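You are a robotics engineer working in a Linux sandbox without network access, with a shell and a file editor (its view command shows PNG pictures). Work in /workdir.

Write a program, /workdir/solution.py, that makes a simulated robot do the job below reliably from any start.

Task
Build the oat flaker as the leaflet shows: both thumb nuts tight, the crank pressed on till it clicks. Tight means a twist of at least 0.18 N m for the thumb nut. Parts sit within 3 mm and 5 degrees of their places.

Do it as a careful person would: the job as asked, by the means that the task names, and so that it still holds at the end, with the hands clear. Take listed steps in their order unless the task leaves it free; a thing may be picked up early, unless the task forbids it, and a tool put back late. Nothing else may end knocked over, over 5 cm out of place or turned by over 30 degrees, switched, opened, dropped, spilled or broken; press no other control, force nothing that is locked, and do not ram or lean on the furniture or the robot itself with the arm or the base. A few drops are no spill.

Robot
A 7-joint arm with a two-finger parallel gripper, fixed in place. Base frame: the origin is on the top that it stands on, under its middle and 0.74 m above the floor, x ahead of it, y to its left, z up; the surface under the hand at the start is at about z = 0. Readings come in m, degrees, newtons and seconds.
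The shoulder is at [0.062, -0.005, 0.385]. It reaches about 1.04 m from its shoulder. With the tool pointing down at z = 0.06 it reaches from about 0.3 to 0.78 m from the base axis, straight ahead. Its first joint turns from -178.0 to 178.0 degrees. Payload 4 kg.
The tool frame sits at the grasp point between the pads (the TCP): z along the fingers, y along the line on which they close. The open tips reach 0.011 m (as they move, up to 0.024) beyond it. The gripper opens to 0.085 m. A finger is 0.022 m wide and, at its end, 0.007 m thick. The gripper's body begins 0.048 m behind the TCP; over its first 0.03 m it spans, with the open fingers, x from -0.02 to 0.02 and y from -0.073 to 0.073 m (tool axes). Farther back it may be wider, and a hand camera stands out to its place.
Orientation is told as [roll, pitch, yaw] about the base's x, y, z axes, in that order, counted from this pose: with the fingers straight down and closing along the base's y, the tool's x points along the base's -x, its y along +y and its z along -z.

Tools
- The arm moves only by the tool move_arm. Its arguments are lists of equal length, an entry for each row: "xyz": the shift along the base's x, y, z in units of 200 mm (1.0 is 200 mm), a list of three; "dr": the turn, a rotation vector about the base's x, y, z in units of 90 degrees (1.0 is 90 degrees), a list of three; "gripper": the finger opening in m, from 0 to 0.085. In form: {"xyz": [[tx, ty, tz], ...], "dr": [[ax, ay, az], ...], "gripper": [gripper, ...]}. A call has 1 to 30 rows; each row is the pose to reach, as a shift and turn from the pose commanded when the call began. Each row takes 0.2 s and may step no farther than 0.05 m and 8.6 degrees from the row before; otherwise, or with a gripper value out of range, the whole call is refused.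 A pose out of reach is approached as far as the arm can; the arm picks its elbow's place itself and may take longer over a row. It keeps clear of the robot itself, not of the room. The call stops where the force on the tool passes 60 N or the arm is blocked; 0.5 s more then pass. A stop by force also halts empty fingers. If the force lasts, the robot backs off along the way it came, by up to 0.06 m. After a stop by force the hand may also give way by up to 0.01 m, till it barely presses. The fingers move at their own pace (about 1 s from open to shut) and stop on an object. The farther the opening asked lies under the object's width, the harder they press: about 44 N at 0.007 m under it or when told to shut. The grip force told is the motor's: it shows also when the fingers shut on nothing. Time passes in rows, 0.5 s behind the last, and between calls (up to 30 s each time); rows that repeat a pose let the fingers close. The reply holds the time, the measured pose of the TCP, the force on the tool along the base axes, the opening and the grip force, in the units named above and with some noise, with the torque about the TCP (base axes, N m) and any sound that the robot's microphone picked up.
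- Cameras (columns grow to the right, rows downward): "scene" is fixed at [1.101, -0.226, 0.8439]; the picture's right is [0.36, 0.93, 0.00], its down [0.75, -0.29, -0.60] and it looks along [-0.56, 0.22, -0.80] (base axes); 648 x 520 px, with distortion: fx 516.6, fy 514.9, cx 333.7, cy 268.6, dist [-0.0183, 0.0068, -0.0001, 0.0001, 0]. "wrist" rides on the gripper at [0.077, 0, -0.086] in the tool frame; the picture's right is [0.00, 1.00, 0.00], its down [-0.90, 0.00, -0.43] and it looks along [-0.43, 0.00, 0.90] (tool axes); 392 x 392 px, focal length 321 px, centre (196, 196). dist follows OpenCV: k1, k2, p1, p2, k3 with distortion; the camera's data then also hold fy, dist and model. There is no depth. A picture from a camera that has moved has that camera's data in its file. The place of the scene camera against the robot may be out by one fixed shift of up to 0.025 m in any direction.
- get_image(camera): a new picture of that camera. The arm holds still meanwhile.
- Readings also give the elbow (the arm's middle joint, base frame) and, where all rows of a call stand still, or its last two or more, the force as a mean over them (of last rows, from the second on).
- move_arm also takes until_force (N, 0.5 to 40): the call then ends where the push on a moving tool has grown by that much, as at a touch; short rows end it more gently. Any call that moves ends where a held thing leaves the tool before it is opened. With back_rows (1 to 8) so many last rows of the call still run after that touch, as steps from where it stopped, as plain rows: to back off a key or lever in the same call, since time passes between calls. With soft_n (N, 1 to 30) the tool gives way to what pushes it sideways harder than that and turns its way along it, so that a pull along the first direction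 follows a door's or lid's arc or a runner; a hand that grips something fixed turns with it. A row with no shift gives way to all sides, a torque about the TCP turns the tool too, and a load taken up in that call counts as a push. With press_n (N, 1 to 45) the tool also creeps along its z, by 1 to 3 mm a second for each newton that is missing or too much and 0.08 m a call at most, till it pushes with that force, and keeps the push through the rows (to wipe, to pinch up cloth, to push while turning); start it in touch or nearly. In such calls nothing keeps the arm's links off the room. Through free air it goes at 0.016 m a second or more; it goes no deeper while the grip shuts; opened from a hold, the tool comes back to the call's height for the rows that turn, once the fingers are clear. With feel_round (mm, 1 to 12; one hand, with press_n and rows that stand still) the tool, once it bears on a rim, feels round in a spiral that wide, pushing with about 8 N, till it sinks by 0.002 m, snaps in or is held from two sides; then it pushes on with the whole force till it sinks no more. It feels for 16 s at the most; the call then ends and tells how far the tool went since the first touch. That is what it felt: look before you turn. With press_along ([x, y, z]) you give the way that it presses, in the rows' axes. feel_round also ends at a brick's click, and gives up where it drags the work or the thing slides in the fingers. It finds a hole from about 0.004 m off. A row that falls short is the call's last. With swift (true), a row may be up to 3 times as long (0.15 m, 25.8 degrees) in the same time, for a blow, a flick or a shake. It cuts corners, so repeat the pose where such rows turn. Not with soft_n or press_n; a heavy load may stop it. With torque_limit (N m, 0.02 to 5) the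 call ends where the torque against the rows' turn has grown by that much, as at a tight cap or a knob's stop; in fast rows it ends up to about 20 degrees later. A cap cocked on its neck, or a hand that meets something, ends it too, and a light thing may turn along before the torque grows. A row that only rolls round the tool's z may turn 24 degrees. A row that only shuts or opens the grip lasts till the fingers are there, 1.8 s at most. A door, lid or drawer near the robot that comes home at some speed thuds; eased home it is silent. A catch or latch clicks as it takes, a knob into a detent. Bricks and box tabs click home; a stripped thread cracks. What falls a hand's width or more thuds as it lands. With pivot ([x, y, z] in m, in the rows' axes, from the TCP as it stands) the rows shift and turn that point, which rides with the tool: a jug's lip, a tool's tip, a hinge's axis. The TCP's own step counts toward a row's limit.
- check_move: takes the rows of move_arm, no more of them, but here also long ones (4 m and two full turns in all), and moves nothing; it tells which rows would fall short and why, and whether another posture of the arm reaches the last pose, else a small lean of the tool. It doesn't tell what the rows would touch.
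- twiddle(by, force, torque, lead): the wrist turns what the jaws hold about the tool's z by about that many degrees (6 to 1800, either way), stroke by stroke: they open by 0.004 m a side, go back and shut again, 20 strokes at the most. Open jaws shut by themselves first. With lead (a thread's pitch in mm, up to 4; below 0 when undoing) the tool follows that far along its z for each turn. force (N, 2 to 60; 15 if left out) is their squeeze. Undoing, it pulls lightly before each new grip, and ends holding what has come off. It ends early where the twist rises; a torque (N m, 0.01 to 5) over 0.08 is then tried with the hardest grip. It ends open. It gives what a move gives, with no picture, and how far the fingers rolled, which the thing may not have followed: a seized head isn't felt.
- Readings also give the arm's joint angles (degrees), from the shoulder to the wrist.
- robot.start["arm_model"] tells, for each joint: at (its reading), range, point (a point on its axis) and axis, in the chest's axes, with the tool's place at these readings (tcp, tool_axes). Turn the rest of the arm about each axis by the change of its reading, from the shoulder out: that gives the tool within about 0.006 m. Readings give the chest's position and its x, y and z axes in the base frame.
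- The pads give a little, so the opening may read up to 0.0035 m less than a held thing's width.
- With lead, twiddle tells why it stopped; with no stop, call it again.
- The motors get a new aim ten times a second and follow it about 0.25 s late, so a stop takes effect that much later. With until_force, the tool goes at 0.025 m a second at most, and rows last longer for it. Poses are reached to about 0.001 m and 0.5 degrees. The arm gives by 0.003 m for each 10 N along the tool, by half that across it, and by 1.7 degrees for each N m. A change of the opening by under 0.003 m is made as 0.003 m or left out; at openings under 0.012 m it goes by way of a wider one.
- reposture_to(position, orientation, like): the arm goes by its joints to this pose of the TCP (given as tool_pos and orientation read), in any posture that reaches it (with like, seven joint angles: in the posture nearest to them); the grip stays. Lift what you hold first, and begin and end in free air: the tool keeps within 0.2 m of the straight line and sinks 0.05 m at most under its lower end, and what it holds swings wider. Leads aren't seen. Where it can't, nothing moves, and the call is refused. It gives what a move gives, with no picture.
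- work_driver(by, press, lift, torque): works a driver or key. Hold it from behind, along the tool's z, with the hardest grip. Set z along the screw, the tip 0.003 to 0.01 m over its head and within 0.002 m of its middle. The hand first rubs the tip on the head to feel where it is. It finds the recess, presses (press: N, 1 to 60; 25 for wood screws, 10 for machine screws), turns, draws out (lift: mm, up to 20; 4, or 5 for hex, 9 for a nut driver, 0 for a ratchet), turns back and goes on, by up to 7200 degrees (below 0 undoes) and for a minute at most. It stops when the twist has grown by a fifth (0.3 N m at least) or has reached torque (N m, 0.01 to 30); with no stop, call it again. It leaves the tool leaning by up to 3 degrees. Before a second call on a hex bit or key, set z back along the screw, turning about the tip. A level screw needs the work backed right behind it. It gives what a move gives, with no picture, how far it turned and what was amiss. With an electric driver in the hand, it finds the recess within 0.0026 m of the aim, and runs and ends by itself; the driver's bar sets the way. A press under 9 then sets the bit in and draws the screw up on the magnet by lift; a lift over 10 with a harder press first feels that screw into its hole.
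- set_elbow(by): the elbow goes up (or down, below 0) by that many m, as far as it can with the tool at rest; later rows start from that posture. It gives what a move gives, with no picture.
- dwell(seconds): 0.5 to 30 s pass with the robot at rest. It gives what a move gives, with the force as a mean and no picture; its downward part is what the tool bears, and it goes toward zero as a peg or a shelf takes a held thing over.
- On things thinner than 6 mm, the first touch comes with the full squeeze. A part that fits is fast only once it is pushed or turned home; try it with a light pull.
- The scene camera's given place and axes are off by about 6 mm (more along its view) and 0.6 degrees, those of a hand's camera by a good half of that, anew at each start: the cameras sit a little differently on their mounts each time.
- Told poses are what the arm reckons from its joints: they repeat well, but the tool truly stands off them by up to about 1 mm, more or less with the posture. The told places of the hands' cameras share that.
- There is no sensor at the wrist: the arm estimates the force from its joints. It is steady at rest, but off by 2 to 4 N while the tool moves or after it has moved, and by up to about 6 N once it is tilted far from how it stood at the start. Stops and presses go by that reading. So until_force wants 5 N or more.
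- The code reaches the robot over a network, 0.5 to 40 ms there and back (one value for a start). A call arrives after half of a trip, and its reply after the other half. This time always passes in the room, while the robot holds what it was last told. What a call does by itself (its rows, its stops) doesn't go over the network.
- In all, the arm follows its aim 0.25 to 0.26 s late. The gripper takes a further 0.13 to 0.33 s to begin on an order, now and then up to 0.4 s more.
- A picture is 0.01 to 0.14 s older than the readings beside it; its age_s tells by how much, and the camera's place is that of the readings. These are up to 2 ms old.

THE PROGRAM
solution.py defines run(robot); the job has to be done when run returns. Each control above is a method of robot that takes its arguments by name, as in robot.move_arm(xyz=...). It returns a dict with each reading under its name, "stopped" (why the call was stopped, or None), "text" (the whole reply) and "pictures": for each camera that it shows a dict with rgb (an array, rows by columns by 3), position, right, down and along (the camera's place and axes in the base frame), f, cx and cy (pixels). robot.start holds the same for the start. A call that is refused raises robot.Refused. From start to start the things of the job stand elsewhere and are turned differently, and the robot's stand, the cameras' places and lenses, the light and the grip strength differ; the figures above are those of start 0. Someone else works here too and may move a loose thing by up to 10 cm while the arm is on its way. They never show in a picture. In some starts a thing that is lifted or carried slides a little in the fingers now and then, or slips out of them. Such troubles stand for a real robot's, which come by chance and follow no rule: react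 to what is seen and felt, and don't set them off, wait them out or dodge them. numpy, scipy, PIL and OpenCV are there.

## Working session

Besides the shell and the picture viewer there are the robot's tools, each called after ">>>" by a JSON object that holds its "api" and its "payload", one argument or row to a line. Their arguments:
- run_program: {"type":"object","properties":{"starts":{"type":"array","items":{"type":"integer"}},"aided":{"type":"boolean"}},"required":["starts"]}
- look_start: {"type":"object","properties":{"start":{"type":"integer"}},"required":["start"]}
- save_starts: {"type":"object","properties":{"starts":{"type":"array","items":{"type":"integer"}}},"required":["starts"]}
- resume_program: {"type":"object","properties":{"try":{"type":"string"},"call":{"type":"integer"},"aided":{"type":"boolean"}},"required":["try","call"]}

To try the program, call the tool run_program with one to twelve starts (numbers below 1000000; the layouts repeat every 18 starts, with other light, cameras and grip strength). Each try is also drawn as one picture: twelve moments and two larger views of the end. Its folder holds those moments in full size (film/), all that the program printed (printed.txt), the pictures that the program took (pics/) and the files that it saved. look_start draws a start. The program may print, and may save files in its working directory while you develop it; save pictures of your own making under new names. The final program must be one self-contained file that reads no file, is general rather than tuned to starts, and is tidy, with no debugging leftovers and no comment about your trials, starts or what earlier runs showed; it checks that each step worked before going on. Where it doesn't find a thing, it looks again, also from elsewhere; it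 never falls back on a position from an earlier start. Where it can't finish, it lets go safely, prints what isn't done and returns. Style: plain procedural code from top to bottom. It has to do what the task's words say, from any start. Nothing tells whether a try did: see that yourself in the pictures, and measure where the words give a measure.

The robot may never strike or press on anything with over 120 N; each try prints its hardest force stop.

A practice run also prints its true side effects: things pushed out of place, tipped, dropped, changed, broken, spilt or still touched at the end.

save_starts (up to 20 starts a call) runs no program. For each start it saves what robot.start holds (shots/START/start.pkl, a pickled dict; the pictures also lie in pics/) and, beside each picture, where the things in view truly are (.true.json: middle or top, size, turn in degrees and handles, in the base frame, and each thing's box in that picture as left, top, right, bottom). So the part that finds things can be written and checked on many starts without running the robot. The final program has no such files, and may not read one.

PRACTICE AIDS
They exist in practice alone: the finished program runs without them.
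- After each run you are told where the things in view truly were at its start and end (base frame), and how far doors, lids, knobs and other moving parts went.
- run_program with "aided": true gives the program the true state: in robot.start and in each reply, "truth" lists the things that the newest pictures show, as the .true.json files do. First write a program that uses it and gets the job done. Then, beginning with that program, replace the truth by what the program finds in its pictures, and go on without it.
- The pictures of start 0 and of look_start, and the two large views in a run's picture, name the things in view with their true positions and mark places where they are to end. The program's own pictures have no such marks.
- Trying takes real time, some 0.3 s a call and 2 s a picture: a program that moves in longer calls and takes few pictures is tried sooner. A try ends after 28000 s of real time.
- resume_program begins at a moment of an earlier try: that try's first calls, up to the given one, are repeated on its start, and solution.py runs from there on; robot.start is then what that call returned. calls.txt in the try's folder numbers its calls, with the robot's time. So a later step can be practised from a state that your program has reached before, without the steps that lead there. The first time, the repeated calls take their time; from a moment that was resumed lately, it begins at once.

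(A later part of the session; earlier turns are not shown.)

```bash
cd /workdir && sed -n 118,155p src/20_parts.py; cat src/40_camera* src/50_fit*
```

```text
    _, first = np.unique(np.round(points / spacing), axis=0, return_index=True)
    return np.vstack([points[first]] + [s["corners"] for s in solids if len(s["corners"]) <= 16])


def clearance(points, skip=(), limit=0.03):
    """The least distance of the points from the known things, up to the limit."""
    points = points.reshape(-1, 3)
    low, high = points.min(0) - limit, points.max(0) + limit
    least = limit
    for name, thing in WORLD.items():
        if name in skip:
            continue
        shape = MODELS[thing["kind"]]
        corners = apply(thing["T"], shape["corners"])
        a, b = corners.min(0), corners.max(0)
        if (a > high).any() or (b < low).any():
            continue
        near = points[((points > a - least) & (points < b + least)).all(1)]
        if len(near):
            least = min(least, distance(shape, apply(inverse(thing["T"]), near)).min())
        if least < 0:
            break
    return least


# ---------------------------------------------------------------- the hand (mm, tool frame)

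HAND_SHAPES = {}


def tip_reach(opening):
    """How far the finger tips stand out beyond the tool's centre."""
    return np.sqrt(0.0571 ** 2 - (opening / 2 - 0.005) ** 2) - 0.0323


def hand_shape(opening):
    """The hand at an opening: its fingers as a model, and fine and coarse points on all of it."""
    key = round(opening / MM)


# ---------------------------------------------------------------- pictures

GROUND = np.mgrid[-0.5:0.5:101j, -0.18:0.18:37j].transpose(1, 2, 0)  # points on and round the board, 1 cm apart


def camera_pose(picture):
    axes = np.c_[picture["right"], picture["down"], picture["along"]]
    return pose(picture["position"], Rotation.from_matrix(axes).as_matrix())


def view_of(picture):
    rgb = cv2.GaussianBlur(picture["rgb"].astype(np.float32), (0, 0), 0.6)
    return {"told": camera_pose(picture), "rgb": rgb, "f": picture["f"],
            "centre": np.array([picture["cx"], picture["cy"]]) - 0.5, "size": np.array(rgb.shape[1::-1])}


def ramp(value, zero, one):
    return np.clip((value - zero) / (one - zero), 0, 1)


def board_places(view):
    """Where on the board's plane each pixel's ray ends, in the board's own frame."""
    eye = inverse(WORLD["board"]["T"]) @ eye_of(view)
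    uv = np.stack(np.meshgrid(*map(np.arange, view["size"])), -1)
    rays = np.dstack([(uv - view["centre"]) / view["f"], np.ones(uv.shape[:2])]) @ eye[:3, :3].T
    return eye[:2, 3] + rays[..., :2] * (eye[2, 3] - BOARD_TOP) / np.maximum(-rays[..., 2:], 0.05)


def local_tones(found, good, usual):
    """Medians of the good samples round the points of GROUND; the usual colour counts as a dozen more."""
    cells = np.pad(np.where(good[..., None], found, np.nan), ((5, 5), (5, 5), (0, 0)), constant_values=np.nan)
    windows = np.lib.stride_tricks.sliding_window_view(cells, (11, 11), (0, 1)).reshape(*found.shape, -1)
    windows = np.sort(np.concatenate([windows, np.tile(usual[:, None], (*good.shape, 1, 12))], axis=3), axis=3)
    return np.take_along_axis(windows, np.isfinite(windows).sum(3, keepdims=True) // 2, 3)[..., 0].astype(np.float32)


def ground_tones(view, tones):
    """The board's and the table's own colours round the points of GROUND: they tell the light that falls there."""
    beyond = (np.abs(GROUND) - (0.43, 0.12)).max(-1)
    points = apply(WORLD["board"]["T"], np.dstack([GROUND, BOARD_TOP * (beyond < 0)]))
    uv = pixels(view, points)
    found, clipped = sample(tones, uv), sample(view["rgb"], uv) > 250
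    shown = in_picture(view, uv) & ~covered(view, points.reshape(-1, 3)).reshape(beyond.shape)
    board, table = shown & (beyond < -0.015), shown & (np.abs(beyond - 0.04) < 0.025)
    known = STATE.setdefault("board tones", [])
    usual = np.median(known or (found[board] if board.any() else tones.reshape(-1, 3)), axis=0)
    unclipped = np.where(clipped, usual + (found - usual).max(-1, keepdims=True), found)
    board &= np.abs(np.diff(unclipped - usual)).max(-1) < 0.13
    if (board & ~clipped.any(-1)).sum() >= 15:
        known.append(np.median(found[board & ~clipped.any(-1)], axis=0))
    if board.sum() >= 15:
        usual = np.median(unclipped[board], axis=0)
    table &= found[..., 0] - found[..., 2] > usual[0] - usual[2] + 0.2
    brown = np.median(found[table], axis=0) if table.sum() >= 15 else usual + (0, -0.26, -0.54)
    return local_tones(unclipped, board & (unclipped[..., 1] > usual[1] - 0.7), usual), local_tones(found, table, brown)


def sort_colours(view):
    """How well each pixel suits each colour, judged against the board's blue (one map below the other),
    and how far it stands out from the board or table behind it."""
    tones, places = np.log(view["rgb"] + 10), board_places(view)
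    cells = np.clip((places - GROUND[0, 0]) / 0.01, 0, np.array(GROUND.shape[:2]) - 1)[..., ::-1]
    to_board, to_table = [(tones - sample(ground, cells)).transpose(2, 0, 1) for ground in ground_tones(view, tones)]
    clipped = ramp(view["rgb"], 246, 253).transpose(2, 0, 1)
    red, light, blue = to_board + clipped * np.maximum(-to_board, 0)
    red += 0.08 * clipped[0] * (1 - clipped[2])
    orange, yellow, warm = red - light, light - blue, red - blue
    green = ramp(yellow - orange, 0.07, 0.2) * ramp(orange, 0.16, 0.08)
    woody = ramp(orange - 0.1 * yellow, 0.28, 0.34)
    grey = ramp(warm, 0.44, 0.34) * (1 - green)
    glare = ramp(view["rgb"][..., 0], 232, 246) * ramp(warm, 0.27, 0.35)
    ripple = cv2.morphologyEx(np.float32(light), cv2.MORPH_GRADIENT, np.ones((3, 3)))
    fluted = ramp(cv2.medianBlur(cv2.erode(cv2.blur(ripple, (3, 3)), np.ones((5, 5))), 5), 0.035, 0.07)
    beyond = (np.abs(places) - (0.43, 0.12)).max(-1)
    on_table = (beyond > 0.004) & (np.abs(places) < (0.53, 0.185)).all(-1)
    table = (ramp(np.abs(to_table[0] - to_table[1]), 0.11, 0.06) * ramp(np.abs(to_table[1] - to_table[2]), 0.17, 0.1)
             * ramp(to_table[1], -1.1, -0.7) * ramp(to_table[1], 0.4, 0.25) * (beyond > -0.004))
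    maps = {"wood": woody * ramp(orange, 0.85, 0.7),
            "brass": (1 - woody) * ramp(orange, 0.1, 0.2)
            * np.maximum(glare, ramp(warm, 0.33, 0.43) * ramp(light + warm, 0.42, 0.68)),
            "green": green,
            "red": ramp(orange, 0.68, 0.9),
            "white": grey * ramp(warm, 0.1, 0.19) * ramp(light, -0.6, -0.25),
            "steel": grey * ramp(warm + 0.1 * np.clip(light, 0, 0.3) + 0.06 * fluted, 0.035, 0.095) * ramp(light, -0.9, -0.5),
            "black": (1 - green) * np.maximum(
                ramp(warm, 0.52, 0.38) * ramp(light - 2 * np.clip(warm, -0.05, 0.1), -0.55, -0.85),
                on_table * ramp(to_table[0] - to_table[2], -0.12, -0.24) * ramp(to_table[0], -0.3, -0.5)),
            "board": ramp(warm, 0.16, 0.06) * (1 - green) * ramp(light, -1.2, -0.8)}
    view["colours"] = np.vstack([maps[name] * (1 - 0.55 * table) for name in COLOURS]).astype(np.float32)
    view["stands out"] = np.float32((1 - maps["board"] * (beyond < 0.012)) * (1 - table) * (on_table | (beyond < -0.007)))


def snap():
    """A wrist picture, with where the tool stood for it."""
    view = view_of(STATE["robot"].get_image(camera="wrist")["pictures"]["wrist"])
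    view.update(tool=view["told"] @ inverse(STATE["told mount"]), opening=width(), holding=())
    if STATE["held"]:
        view["holding"] = ((MODELS[STATE["held"]["kind"]], view["tool"] @ STATE["held"]["grip"]),)
    sort_colours(view)
    return view


def eye_of(view):
    return view["tool"] @ STATE["mount"] if "tool" in view else view["told"]


def project(view, points):
    """Pixels of points that are given in the camera's frame."""
    return points[..., :2] / np.maximum(points[..., 2:], 1e-3) * view["f"] + view["centre"]


def pixels(view, points):
    return project(view, apply(inverse(eye_of(view)), points))


def sample(image, uv, method=cv2.INTER_LINEAR):
    uv = np.clip(uv, -1e4, 1e4).astype(np.float32)
    return cv2.remap(image, uv[..., 0], uv[..., 1], method)


def in_picture(view, uv, border=3):
    return ((uv > border) & (uv < view["size"] - 1 - border)).all(-1)


def board_in_scene(view):
    """The board's rough pose: the rectangle that is bluest against its surroundings, seen from above."""
    cell = 0.005
    xs = np.arange(-1.1, 1.1, cell)
    grid = np.stack(list(np.meshgrid(xs, xs)) + [np.full((len(xs), len(xs)), BOARD_TOP)], -1)
    uv = pixels(view, grid)
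    rgb = sample(view["rgb"], uv) + 8
    seen = in_picture(view, uv).astype(np.float32)
    blue = np.clip(np.log(rgb[..., 2] / rgb[..., 0]), -0.5, 0.25) * seen
    best = (-np.inf, None)
    for yaw in range(0, 180, 2):
        warp = cv2.getRotationMatrix2D((len(xs) / 2, len(xs) / 2), yaw, 1)
        sums = [[cv2.boxFilter(cv2.warpAffine(a, warp, a.shape), -1, size, normalize=False, borderType=cv2.BORDER_CONSTANT)
                 for size in ((173, 49), (187, 63))] for a in (blue, seen)]
        (inner, outer), (inner_seen, outer_seen) = sums
        score = (inner / (inner_seen + 800) - (outer - inner) / (outer_seen - inner_seen + 300)) * np.sqrt(inner_seen + 1)
        row, column = np.unravel_index(score.argmax(), score.shape)
        if score[row, column] > best[0]:
            at = cv2.invertAffineTransform(warp) @ (column, row, 1) * cell + xs[0]
            best = (score[row, column], pose((*at, 0), spin(Z, yaw)))
    return best[1]


def hidden(points, eye, skip=()):
    """Which of the points the known things hide from an eye."""
    result = np.zeros(len(points), bool)
    for name, thing in WORLD.items():
        if name not in skip and thing["kind"] not in ("table", "rest", "cradle", "room", "unknown"):
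            back = inverse(thing["T"])
            swell = -0.7 * MM if thing["kind"] == "board" else 0.4 * MM
            result |= blocked(MODELS[thing["kind"]], apply(back, points), apply(back, eye), swell)
    return result


def viewpoints(target, reach, slant, apart, skip):
    """Tool poses from which the camera sees a target at a distance and slant, the handiest first.

    Directions within 35 degrees of those in `apart` count as less good."""
    leans = [np.eye(3)] + [spin(heading(a), tilt) for tilt in (15, 28, 42) for a in range(0, 360, 45)]
    turns = np.array([lean @ spin(Z, yaw) @ TOOL_DOWN for lean in leans for yaw in range(0, 360, 20)])
    ray = STATE["mount"][:3, :3] @ unit([0, -0.1, 1])
    tools = np.tile(np.eye(4), (len(turns), 1, 1))
    tools[:, :3, :3] = turns
    tools[:, :3, 3] = target - turns @ (STATE["mount"][:3, 3] + reach * ray)
    rays = turns @ ray
    q, ok = postures(tools)
    cost = (np.abs(np.degrees(np.arccos(-rays[:, 2])) - slant) / 15) ** 2 + 0.7 * np.abs(q - joints()).max(1)
    for other in apart:
        cost += 4 * np.maximum(0, 1 - np.degrees(np.arccos(np.clip(rays @ unit(other), -1, 1))) / 35)
    spots = target + 0.02 * np.array([ORIGIN, X, -X, Y, -Y])
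    found = []
    for i in np.flatnonzero(ok)[np.argsort(cost[ok])]:
        if len(found) >= 3 and cost[i] > sorted(c for c, _ in found)[2]:
            break
        if clearance(carried(tools[i], width()), limit=0.02) > 0.015 and links_clear(q[i]):
            found.append((cost[i] + 8 * hidden(spots, apply(tools[i], STATE["mount"][:3, 3]), skip).mean(), i))
    return [tools[i] for _, i in sorted(found)[:3]]


def look(target, reach, slant, earlier=(), skip=()):
    """A picture of a target, from another side than the earlier views. None if no place serves."""
    apart, stops = [target - eye_of(view)[:3, 3] for view in earlier], STATE["stops"]
    for scale in (1, 1.25, 1.6):
        for T in viewpoints(target, reach * scale, slant, apart, skip):
            if travel(T):
                return snap()
            if STATE["stops"] > stops:
                return None
    return None


# ---------------------------------------------------------------- fitting outlines

EDGE_LOSS = 0.1  # pixels by which blur draws a contour in


def covered(view, points, skip=()):
    """Which points are out of sight behind the known things, the fingers or what they hold."""
    eye = eye_of(view)[:3, 3]
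    result = hidden(points, eye, skip)
    for shape, T in ((hand_shape(view["opening"])["model"], view["tool"]),) + view["holding"]:
        if id(shape) not in skip:
            result |= blocked(shape, apply(inverse(T), points), apply(inverse(T), eye), 1.2 * MM)
    return result


def outline(shape, T, view, skip):
    """The indices of a model's edge samples that a view shows, and which lie on its contour."""
    eye = apply(inverse(T), eye_of(view)[:3, 3])
    first, second = [((eye - shape["point"]) * shape[side]).sum(1) > 0 for side in ("first", "second")]
    index = np.flatnonzero(np.where(shape["crease"], first | second, first != second))
    index = index[in_picture(view, pixels(view, apply(T, shape["point"][index])), 5)]
    index = index[~blocked(shape, shape["point"][index], eye, -0.3 * MM)]
    index = index[~covered(view, apply(T, shape["point"][index]), skip)]
    return index, ((first != second) | shape["rim"])[index]


def edge_offsets(shape, T, view, seen, reach):
    """How far (pixels) the picture's edges lie off a model's, with weights and derivatives.

    The derivatives are by the thing's pose and by the camera's mount."""
    index, contour = seen
    eye = eye_of(view)
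    points = apply(inverse(eye) @ T, shape["point"][index])
    uv = project(view, points)
    if reach > 2:
        reach = round(reach * np.clip(0.33 / points[:, 2].mean(), 1, 2))
    along = project(view, apply(inverse(eye) @ T, shape["point"][index] + MM * shape["tangent"][index])) - uv
    length = np.linalg.norm(along, axis=1) * points[:, 2] / (view["f"] * MM)
    along = unit(along)
    across = np.c_[-along[:, 1], along[:, 0]]
    outward = shape["point"][index] + MM * (shape["first"][index] + shape["second"][index])
    across[((project(view, apply(inverse(eye) @ T, outward)) - uv) * across).sum(1) < 0] *= -1
    steps = np.arange(-2 * reach - 1, 2 * reach + 1.1, 0.5)
    rows = uv[:, None] + steps[:, None] * across[:, None]
    profile = sum(sample(view["rgb"], rows + k * along[:, None], cv2.INTER_CUBIC) for k in (-1, 0, 1)).clip(0) / 3 + 10
    usual = profile.mean(1, keepdims=True)
    profile = 16 * np.sqrt(profile) if reach > 1.5 else 5.7 * np.sqrt(usual) * (profile / usual) ** 1.4
    slope = np.linalg.norm(profile[:, 2:] - profile[:, :-2], axis=2)
    left, middle, right = slope[:, :-2], slope[:, 1:-1], slope[:, 2:]
    peaks = (middle > left) * (middle >= right) * middle * np.exp(-0.5 * (steps[2:-2] / reach) ** 2)
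    suits = np.ones_like(peaks)
    if reach > 1.5:
        rows = np.clip(rows[:, 2:-2], 3, view["size"] - 4) + shape["colour"][index, None, None] * (0, view["size"][1])
        inner, outer = [sample(view["colours"], rows + side * across[:, None]) for side in (-2.5, 2.5)]
        suits = 0.1 + np.clip(inner - outer, 0, 0.9) * (contour & ~shape["rim"][index])[:, None]
    best = np.arange(len(index)), (peaks * suits).argmax(1)
    bend = np.minimum(left[best] - 2 * middle[best] + right[best], -1e-6)
    offset = steps[2:-2][best[1]] + np.clip(0.25 * (left[best] - right[best]) / bend, -0.5, 0.5)
    offset += EDGE_LOSS * (contour & ~shape["rim"][index])
    worth = np.where(contour, 1, 0.3) * np.minimum(length, 1)
    strength = (peaks[best] > 0) * middle[best] ** 2 / (middle[best] ** 2 + 10 ** 2)
    weight = worth * strength * suits[best] / (1 + (offset / (0.6 * reach)) ** 2) ** 2
    local = np.c_[across, -(across * points[:, :2]).sum(1) / points[:, 2]] * view["f"] / points[:, 2:]
    world = local @ eye[:3, :3].T
    return {"offset": offset, "weight": weight, "total": worth.sum(),
            "met": worth @ (ramp(np.abs(offset), 1.5, 0.6) * ramp(middle[best], 2, 7) * (peaks[best] > 0)),
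            "by pose": np.c_[np.cross(shape["point"][index] @ T[:3, :3].T, world), world],
            "by mount": -np.c_[np.cross(points, local), local]}


def trust(turns, shifts, axes=np.eye(3), lever=ORIGIN):
    """The weight of a guess that is good to so many degrees about, and mm along, the given axes.

    The shifts are those of the point at `lever` from the thing's origin."""
    spread = np.r_[np.radians(np.broadcast_to(turns, 3)), np.broadcast_to(shifts, 3) * MM]
    both = np.kron(np.eye(2), axes)
    both[:3, 3:] = np.cross(np.eye(3), lever) @ axes
    return both @ np.diag(spread ** -2.0) @ both.T


def adjust(things, views, reaches, calibrate=False):
    """Moves things (kind, T, prior, skip), and the camera's mount if asked, until the edges agree.

    Each view may stand a little off its told place. Notes the share of each contour that was met."""
    slack = np.zeros((len(views), 3))
    guesses = [thing["T"] for thing in things]
    first = 6 + slack.size
    for count, reach in enumerate(reaches):
        H = np.diag(np.r_[np.zeros(6), np.full(slack.size, (0.6 * MM) ** -2), np.zeros(6 * len(things))])
        H[:6, :6] = trust(1, 5) if calibrate else trust(1e-5, 1e-5)
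        b = -H.diagonal() * np.r_[np.zeros(6), slack.ravel(), np.zeros(6 * len(things))]
        for k, thing in enumerate(things):
            shape, own = MODELS[thing["kind"]], slice(first + 6 * k, first + 6 * k + 6)
            H[own, own], b[own] = thing["prior"], thing["prior"] @ difference(guesses[k], thing["T"])
            if count % 3 == 0:
                thing["seen"] = [outline(shape, thing["T"], view, thing["skip"]) for view in views]
            met = total = 0
            for j, (view, seen) in enumerate(zip(views, thing["seen"])):
                if len(seen[0]):
                    e = edge_offsets(shape, shifted(thing["T"], slack[j]), view, seen, reach)
                    J = np.c_[e["by mount"], e["by pose"][:, 3:], e["by pose"]]
                    columns = np.r_[0:6, 6 + 3 * j:9 + 3 * j, own]
                    H[np.ix_(columns, columns)] += (J.T * e["weight"]) @ J
                    b[columns] += (J.T * e["weight"]) @ e["offset"]
                    met, total = met + e["met"], total + e["total"]
            thing["met"] = met / (total + 3)
        step = np.linalg.solve(H, b)
        slack += step[6:first].reshape(-1, 3)
        if calibrate:
            STATE["mount"] = STATE["mount"] @ nudged(pose(), step[:6])
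        for thing, own in zip(things, step[first:].reshape(-1, 6)):
            thing["T"] = nudged(thing["T"], own)


def colouring(kind, T, views, skip):
    """How far the faces of a model that the views show have its main colour, from 0 to 1."""
    shape = MODELS[kind]
    main = shape["patches"][2] == COLOURS.index(MAIN_COLOUR.get(kind, "board" if kind == "board" else "white"))
    points, areas, colours = [rows[main] for rows in shape["patches"]]
    good = total = 0
    for view in views:
        eye = apply(inverse(T), eye_of(view)[:3, 3])
        uv = pixels(view, apply(T, points))
        size = (unit(eye - points) * unit(areas)).sum(1).clip(0) * in_picture(view, uv)
        size *= ~blocked(shape, points, eye, -0.3 * MM) & ~covered(view, apply(T, points), skip)
        good += size @ sample(view["colours"], (uv + colours[:, None] * (0, view["size"][1]))[None])[0]
        total += size.sum()
    return (good + 0.4) / (total + 1)


def fit(kind, T, views, skip=(), prior=trust(10, 10), reaches=(6, 4, 3, 2, 2, 1.5, 1.5, 1, 1)):
    """Fits a model to the views: its pose, and how well edges and colours agree, from 0 to 1."""
    thing = {"kind": kind, "T": T, "prior": prior, "skip": skip}
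    adjust([thing], views, reaches)
    return thing["T"], thing["met"] * min(1, 0.2 + 2 * colouring(kind, thing["T"], views, skip))


def calibrate(views, names):
    """Finds how the camera truly sits on the hand, together with the poses of the named things."""
    things = [dict(WORLD[name], prior=LEVEL if name == "board" else trust(5, 8), skip=(name,)) for name in names]
    adjust(things, views, (8, 6, 5, 4, 3, 2, 2, 1.5, 1.5, 1.5, 1, 1, 1), calibrate=True)
    for name, thing in zip(names, things):
        WORLD[name]["T"] = thing["T"]
```

```bash
cd /workdir && cat src/60_search*
```

```text
# ---------------------------------------------------------------- finding things

# The directions of a part that may point down when it lies at rest; the usual one comes first.
UNDERSIDES = {"frame": [-Z], "scoop": [-Z, X, -X, Z], "bearing": [-Z, X, Z, Y], "keeper": [-Z, X, Y],
              "idle roller": [-Z], "drive roller": [-Z], "bridge": [-Z], "nut": [-Z, X, Z],
              "hopper": [-Z, unit([1, 0, -0.45]), Z], "lid": [-Z, unit([0.7, 0, 0.7])], "crank": [-Y, Y]}
MAIN_COLOUR = {"frame": "wood", "hopper": "green", "scoop": "green", "crank": "red", "drive roller": "brass",
               "bridge": "wood", "lid": "wood", "nut": "brass", "keeper": "black", "bearing": "white",
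               "idle roller": "steel"}
PLAIN = 0.63  # a find of this quality leaves little doubt
RANDOM = np.random.default_rng(0)


def evidence(view, colour, skip, on_frame=False):
    """The colour maps from -1 (against) to 1 (for), and 0 where something else is known to be.

    A part that lies on the frame hides it, so then only the frame's pieces of a like colour are left out."""
    free = np.full(view["size"][::-1], 2, np.uint8)
    alike = ("white", "steel") if colour in ("white", "steel") else (colour,)
    known = [(shape_of(name), WORLD[name]["T"]) for name in ("leaflet", *KINDS) if name in WORLD and name not in skip]
    for shape, T in known + [(hand_shape(view["opening"])["model"], view["tool"]), *view["holding"]]:
        for s in sorted(shape["solids"], key=lambda s: s["corners"][:, 2].max()) * (id(shape) not in skip):
            corners = apply(inverse(eye_of(view)) @ T, s["corners"])
            if corners[:, 2].max() > 0.02:
                corners[:, 2] = corners[:, 2].clip(0.02)
                backdrop = shape is MODELS["leaflet"] or (
                    on_frame and shape is MODELS["frame"] and COLOURS[s["colour"]] not in alike)
                cv2.fillConvexPoly(free, cv2.convexHull(np.round(project(view, corners)).astype(np.int32)), int(backdrop))
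    maps = view["colours"].reshape(len(COLOURS), *free.shape)
    stands_out = 0.62 * view["stands out"] * (free == 2)
    free = cv2.erode(np.pad(free[2:-2, 2:-2].clip(0, 1), 2), np.ones((3, 3)))
    maps = (2 * np.maximum(maps, np.maximum(maps[COLOURS.index(colour)], stands_out)) - 1) * free
    return cv2.GaussianBlur(maps.reshape(view["colours"].shape), (0, 0), 1)


def silhouette_scores(shape, turns, middles, views, maps):
    """For many poses: how far the evidence is for a model within its silhouette and against it just outside."""
    points, areas, colours = shape["patches"]
    grow = 1 + 0.008 / np.ptp(shape["corners"], axis=0)
    points = np.float32(np.vstack([points - shape["middle"], (points - shape["middle"]) * grow]))
    areas, colours = np.float32(np.vstack([areas, areas * grow.prod() / grow])), np.tile(colours, 2)
    signs, shares = [np.repeat(pair, len(points) // 2) for pair in ((1.7, -0.7), (0.3, 0.7))]
    scores, totals = np.zeros((2, len(turns)))
    for view, image in zip(views, maps):
        back = inverse(eye_of(view))
        R = np.float32((back[:3, :3] @ turns).transpose(0, 2, 1))
        at = points @ R + np.float32(apply(back, middles))[:, None]
        size = np.maximum(0, -np.einsum("nij,nij->ni", areas @ R, at)) / at[..., 2].clip(0.05)
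        uv = np.clip(project(view, at), 0, view["size"] - 1) + colours[:, None] * (0, view["size"][1])
        said = sample(image, uv)
        scores += (size * said) @ signs
        totals += (size * (0.15 + 0.85 * np.abs(said))) @ shares
    return scores / (totals + 1e-9)


def floor_gaps(shape, turns, middles, count=150):
    """For many poses: how far a part is above the board, or above the table where the board isn't."""
    points = np.vstack([p[::1 + len(p) // count] for p in (shape["point"], shape["corners"])]) - shape["middle"]
    points = apply(inverse(WORLD["board"]["T"]), points @ turns.transpose(0, 2, 1) + middles[:, None])
    inside = 0.02 - np.linalg.norm(np.maximum(np.abs(points[..., :2]) - (0.41, 0.1), 0), axis=-1)
    return (points[..., 2] - BOARD_TOP * ramp(inside, 0, 2 * MM)).min(1)


def settled(shape, T):
    """The pose that a part would sink into from this one, by tilting alone."""
    R, middle, step = T[:3, :3], apply(T, shape["middle"]), 5
    axes = np.array([ORIGIN] + [heading(a) for a in range(0, 360, 15)])
    for _ in range(40):
        turns = Rotation.from_rotvec(axes * step, degrees=True).as_matrix() @ R
        gaps = floor_gaps(shape, turns, np.tile(middle, (len(axes), 1)), 600)
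        R, step = turns[gaps.argmax()], step if gaps.max() > gaps[0] + 0.002 * MM else step / 2
        if step < 0.1:
            break
    return pose(middle - gaps.max() * Z - R @ shape["middle"], R)


def search(kind, underside, centre, spread, views, maps, lean, lift, count=200):
    """The pose near a centre whose silhouette suits best, with that side down and leaning about so much.

    The part is kept `lift` above the floor, or at any height if that is None."""
    shape = MODELS[kind]
    level = Rotation.from_matrix(aligning(underside, -Z))
    turns = Rotation.from_rotvec(np.linspace(0, 360, count)[:, None] * Z, degrees=True) * level
    middles, wobble = np.tile(centre, (count, 1)), np.array([lean, lean, 14.0])
    for step in range(12 if lean else 8):
        changed = ((np.arange(count) >= 10) | (step == 0))[:, None]
        turns = Rotation.from_rotvec(RANDOM.normal(size=(count, 3)) * wobble * changed, degrees=True) * turns
        middles = middles + RANDOM.normal(size=(count, 3)) * spread * changed
        if lift is not None:
            middles[:, 2] += lift - floor_gaps(shape, turns.as_matrix(), middles)
        scores = silhouette_scores(shape, turns.as_matrix(), middles, views, maps)
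        best = np.argsort(-scores)[np.arange(count) % 20]
        turns, middles, spread, wobble = turns[best], middles[best], (0.77 if lean else 0.68) * spread, 0.8 * wobble
    R = turns[0].as_matrix()
    return pose(middles[0] - R @ shape["middle"], R), scores[best[0]]


def views_of(point, views):
    """The last few of the views that have the point in them."""
    return [view for view in views if in_picture(view, pixels(view, point), 0)][-5:]


def twins(kind, T):
    """A pose, and those that give nearly the same silhouette."""
    middle = pose(MODELS[kind]["middle"])
    changes = {"frame": [turn(Z, a) for a in (90, 180, 270)], "drive roller": [turn(Z, 180)], "scoop": [turn(Z, 180)],
               "bearing": [middle @ turn(Y, 180) @ inverse(middle)], "nut": [middle @ turn(Y, 180) @ inverse(middle)]}
    return [T] + [T @ change for change in changes.get(kind, ())]


def judge(name, kind, T, views, maps, prior, bonus):
    """Fits a guess and rates it by its edges and its silhouette.

    Likely ways of lying count more; a pose inside a fixed thing or in mid-air counts less."""
    shape = MODELS[kind]
    T, edges = fit(kind, T, views, (name,), prior)
    turns, middles = T[None, :3, :3], apply(T, shape["middle"])[None]
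    quality = max(edges - 0.2, (edges + silhouette_scores(shape, turns, middles, views, maps)[0]) / 2)
    movable = [other for other in WORLD if other == name or other not in ("leaflet", "stand", "frame")]
    plugs_in = (10 if kind == "lid" else 5) * MM
    quality -= 0.4 * ramp(-clearance(apply(T, shape["skin"]), movable, MM) - plugs_in, 0, 5 * MM)
    quality -= 0.4 * ramp(clearance(apply(T, shape["skin"]), (name, "leaflet", "stand", "room"), 0.015), 9 * MM, 15 * MM)
    if "frame" in WORLD and kind != "frame":
        core = np.vstack([(s["corners"] + s["corners"].mean(0)) / 2 for s in shape["solids"]])
        buried = distance(MODELS["frame"], apply(inverse(WORLD["frame"]["T"]) @ T, core)) < -MM
        quality -= 0.4 * ramp(buried.mean(), 0.45, 0.7)
    usual = angle(T[:3, :3] @ UNDERSIDES[kind][0], -Z) < 45 or (kind == "keeper" and T[2, 2] < -0.7)
    sunk = ramp(floor_gaps(shape, turns, middles)[0], -2 * MM, -6 * MM)
    astray = ramp(off_board(middles[0]), 0.05, 0.1)
    return {"T": T, "quality": quality, "score": quality + bonus + 0.04 * usual - 0.1 * sunk - 0.15 * astray}


NOTHING = {"T": None, "quality": 0, "score": 0}


def over_frame(point):
    at = apply(inverse(WORLD["frame"]["T"]), point)
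    return np.abs(at[:2]).max() < 0.12 and at[2] > 0.015


def recognise(name, centre, views, spread=0.01, anywhere=False):
    """Tries each way that a part may lie near a point, on the floor or else at any height, and gives the best."""
    kind, views = KINDS[name], views_of(centre, views)
    if len(views) < 2:
        return NOTHING
    on_frame = anywhere and kind != "frame" and over_frame(centre)
    maps = [evidence(view, MAIN_COLOUR[kind], (name,), on_frame) for view in views]
    lifts = (8 * MM, 0) if kind == "bridge" else (0,)
    ways = [(side, 0, lift) for side in UNDERSIDES[kind] for lift in lifts]
    if anywhere or kind == "frame" or abs(off_board(centre)) < MODELS[kind]["radius"] + 2 * spread:
        ways += [(side, 2 if kind == "frame" else 14, None if anywhere else 0) for side in UNDERSIDES[kind]]
    if on_frame:
        ways += [(side, lean, None) for side in UNDERSIDES[kind] for lean in (5, 25)]
    results = [search(kind, side, centre, spread, views, maps, lean, lift) for side, lean, lift in ways]
    enough = max(0.15, max(score for _, score in results) - 0.2)
    judged = []
    expected = [WORLD["frame"]["T"] @ home for home in free_homes(kind)] if on_frame else []
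    for T in expected + [WORLD[name]["T"]] if name in WORLD else expected:
        if np.linalg.norm(apply(T, MODELS[kind]["middle"]) - centre) < (0.03 if on_frame else 0.015):
            upright = np.abs(T[2, :3]).max() > 0.999 or "roller" in kind
            results.append((T, 1))
            ways.append((Z, 0 if upright and not on_frame else 1, 0))
    for (found, score), (side, lean, _) in zip(results, ways):
        for T in twins(kind, found) if score > enough else ():
            if lean or kind == "frame" or np.abs(side).max() < 1:
                judged.append(judge(name, kind, T, views, maps, trust(8, 6), 0.1 * (kind == "frame")))
            else:
                judged.append(judge(name, kind, T, views, maps, trust((0.2, 0.2, 10), (10, 10, 0.3)), 0.1))
            if lean and kind != "frame":
                T = settled(MODELS[kind], judged[-1]["T"])
                if gap(T, judged[-1]["T"])[1] < 50:
                    judged.append(judge(name, kind, T, views, maps, trust((0.4, 0.4, 10), (10, 10, 0.4)), 0.08))
    return max(judged + [NOTHING], key=lambda result: result["score"])


def edges_explained(shape, poses, views, skip):
    """For each of the poses: which share of the pictures' edges, where any of them shows the model, lies on its outline."""
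    shares = np.zeros(len(poses))
    for view in views:
        tone, region = 16 * np.sqrt(view["rgb"] + 10), np.zeros(view["size"][::-1], np.uint8)
        for T in poses:
            cv2.fillConvexPoly(region, cv2.convexHull(np.round(pixels(view, apply(T, shape["corners"]))).astype(np.int32)), 1)
        slope = np.linalg.norm(np.dstack([cv2.Sobel(tone, -1, 1, 0), cv2.Sobel(tone, -1, 0, 1)]), axis=2) / 4
        edges = ramp(slope, 5, 20) * cv2.dilate(region, np.ones((3, 3)))
        for k, T in enumerate(poses):
            index, drawn = outline(shape, T, view, skip)[0], np.ones(4 * view["size"][::-1], np.uint8)
            ends = shape["point"][index, None] + shape["tangent"][index, None] * [[-1.1 * MM], [1.1 * MM]]
            cv2.polylines(drawn, list(np.round(4 * pixels(view, apply(T, ends))).astype(np.int32)), False, 0)
            near = ramp(cv2.distanceTransform(drawn, cv2.DIST_L2, 3)[::4, ::4] / 4, 2.5, 1)
            shares[k] += (edges * near).sum() / (edges.sum() + 1) / len(views)
    return shares


def which_way_round(name, T, views):
    """Some parts look much the same when turned over: the better of the two ways, and by how much it is."""
    kind, shape = KINDS[name], MODELS[KINDS[name]]
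    on_edge = kind == "nut" and abs(T[2, 2]) < 0.9
    changes = list(itertools.product((0, 9, -9), (0, 2, -2, 4, -4), (0, 2.5, -2.5))) if on_edge else [(0, 0, 0)]
    pivot, guesses = pose(shape["middle"]), []
    for twin in (T, T @ pivot @ turn(Y, 180) @ inverse(pivot)):
        resting = settled(shape, twin)
        flat = abs(resting[2, 2]) < 0.02 or np.abs(resting[2, :3]).max() > 0.999
        guesses.append((twin, trust(4, 4), 0))
        for yaw, along, aside in changes:
            change = pose((along * Z + aside * np.cross(Z, resting[2, :3])) * MM, spin(resting[2, :3], yaw))
            guesses.append((resting @ pivot @ change @ inverse(pivot), trust((0.3, 0.3, 10), (10, 10, 0.3)), 0.12 * flat))
    poses, met = zip(*[fit(kind, guess, views, (name,), prior, (3, 2, 2, 1.5, 1.5, 1, 1)) for guess, prior, _ in guesses])
    merits = edges_explained(shape, poses, views, (name,)) + met + [bonus for _, _, bonus in guesses]
    return poses[merits.argmax()], np.ptp(merits.reshape(2, -1).max(1))


def likely_places(name, views, count, on_frame=False):
    """Where the views agree that a part's colour is: on and round the board, or at any height about the frame."""
    kind, cell = KINDS[name], 0.004
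    shape, colour = MODELS[kind], MAIN_COLOUR[kind]
    base, (length, breadth), heights = "board", (0.54, 0.27), [BOARD_TOP + min(shape["radius"] / 2, 0.05) - 0.006]
    if on_frame:
        base, (length, breadth) = "frame", (0.116, 0.116)
        heights = np.arange(0.02, MODELS["frame"]["corners"][:, 2].max() + 0.035, 0.012)
    grid = np.stack(np.meshgrid(np.arange(-length, length, cell), np.arange(-breadth, breadth, cell), heights), -1)
    points = apply(WORLD[base]["T"], grid.reshape(len(grid), -1, 3))
    votes, voters = np.zeros(points.shape[:2]), np.full(points.shape[:2], 0.5)
    for view in views:
        image = np.vsplit(evidence(view, colour, (name,), on_frame), len(COLOURS))[COLOURS.index(colour)]
        vote = sample(image, pixels(view, points))
        votes, voters = votes + vote.clip(0), voters + np.abs(vote)
    size = {"frame": 0.035, "hopper": 0.015, "scoop": 0.018, "bridge": 0.015, "lid": 0.015}.get(kind, 0.007) / cell
    share, points = (votes / voters).reshape(grid.shape[:3]), points.reshape(-1, 3)
    peaks = (cv2.GaussianBlur(share, (0, 0), size) - 0.8 * cv2.GaussianBlur(share, (0, 0), 2.5 * size)).ravel()
    for other in {"leaflet", "stand"} & set(WORLD):
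        peaks[distance(shape_of(other), apply(inverse(WORLD[other]["T"]), points)) < 0] = 0
    places = []
    while len(places) < count and peaks.max() > 0.06:
        places.append(points[peaks.argmax()])
        peaks[np.linalg.norm(points - places[-1], axis=1) < max(0.03, 0.8 * shape["radius"])] = 0
    return places


def find(name, views, least=0.45, frame_too=False):
    """Searches the views for a part; notes it if it is seen at least so well."""
    places = [(place, False) for place in likely_places(name, views, 12)]
    if frame_too:
        places[1:1] = [(place, True) for place in likely_places(name, views, 3, True)]
    best = NOTHING
    for count, (place, anywhere) in enumerate(places):
        best = max(best, recognise(name, place, views, anywhere=anywhere), key=lambda result: result["score"])
        if best["quality"] > (0.78 if count < 5 else PLAIN):
            break
    if best["quality"] > least:
        put(name, KINDS[name], best["T"])
    return best["quality"]


def find_missing(views, wanted=None):
    """Searches for the parts whose place isn't known. Plain finds go first, so that no part is taken for another."""
    for least in (PLAIN, 0.45):
        for name in sorted(KINDS, key=lambda name: name != wanted):
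            if name not in WORLD and name not in STATE["seated"] and name != (STATE["held"] or {}).get("name"):
                find(name, views, least, frame_too=name == wanted != "frame")


LEVEL = trust((0.01, 0.01, 5), (50, 50, 0.01))


def find_board(views):
    guesses = [WORLD["board"]["T"] @ pose(X * along) for along in (-0.03, 0, 0.03)]
    fits = [fit("board", T, views, ("board",), LEVEL, (18, 14, 10, 8, 6, 4, 3, 2, 1.5)) for T in guesses]
    put("board", "board", max(fits, key=lambda found: found[1])[0])
    for view in views:
        sort_colours(view)


def find_leaflet(views):
    """The leaflet stands along one side of the board: the side where green drawings show."""
    sheet = np.mgrid[-0.2:0.2:60j, 0.19:0.3:20j, 0:0:1j].reshape(3, -1).T
    sheet[:, 2] = 2 * (sheet[:, 1] - 0.19)
    sides = [WORLD["board"]["T"] @ turn(Z, a) for a in (0, 180)]
    green = np.zeros(2)
    for (k, side), view in itertools.product(enumerate(sides), views):
        uv = pixels(view, apply(side, sheet))
        shown = in_picture(view, uv) & ~covered(view, apply(side, sheet))
        green[k] += shown @ sample(view["colours"], (uv + (0, COLOURS.index("green") * view["size"][1]))[None])[0]
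    shape, maps = MODELS["leaflet"], [evidence(view, "white", ("leaflet",)) for view in views]

    def scores(poses):
        return silhouette_scores(shape, poses[:, :3, :3], poses[:, :3, :3] @ shape["middle"] + poses[:, :3, 3], views, maps)

    guesses = np.array([sides[green.argmax()] @ pose((along, out, 0), spin(Z, yaw)) for yaw in range(-6, 7, 3)
                        for along in np.arange(-0.15, 0.151, 0.01) for out in np.arange(0.15, 0.231, 0.01)])
    poses, met = zip(*[fit("leaflet", T @ pose(along * X), views, ("leaflet",), LEVEL, (12, 8, 5, 3, 2, 1.5))
                       for T in guesses[np.argsort(-scores(guesses))[:5]] for along in (-0.024, -0.012, 0, 0.012, 0.024)])
    put("leaflet", "leaflet", poses[np.argmax(scores(np.array(poses)) + met)])
```

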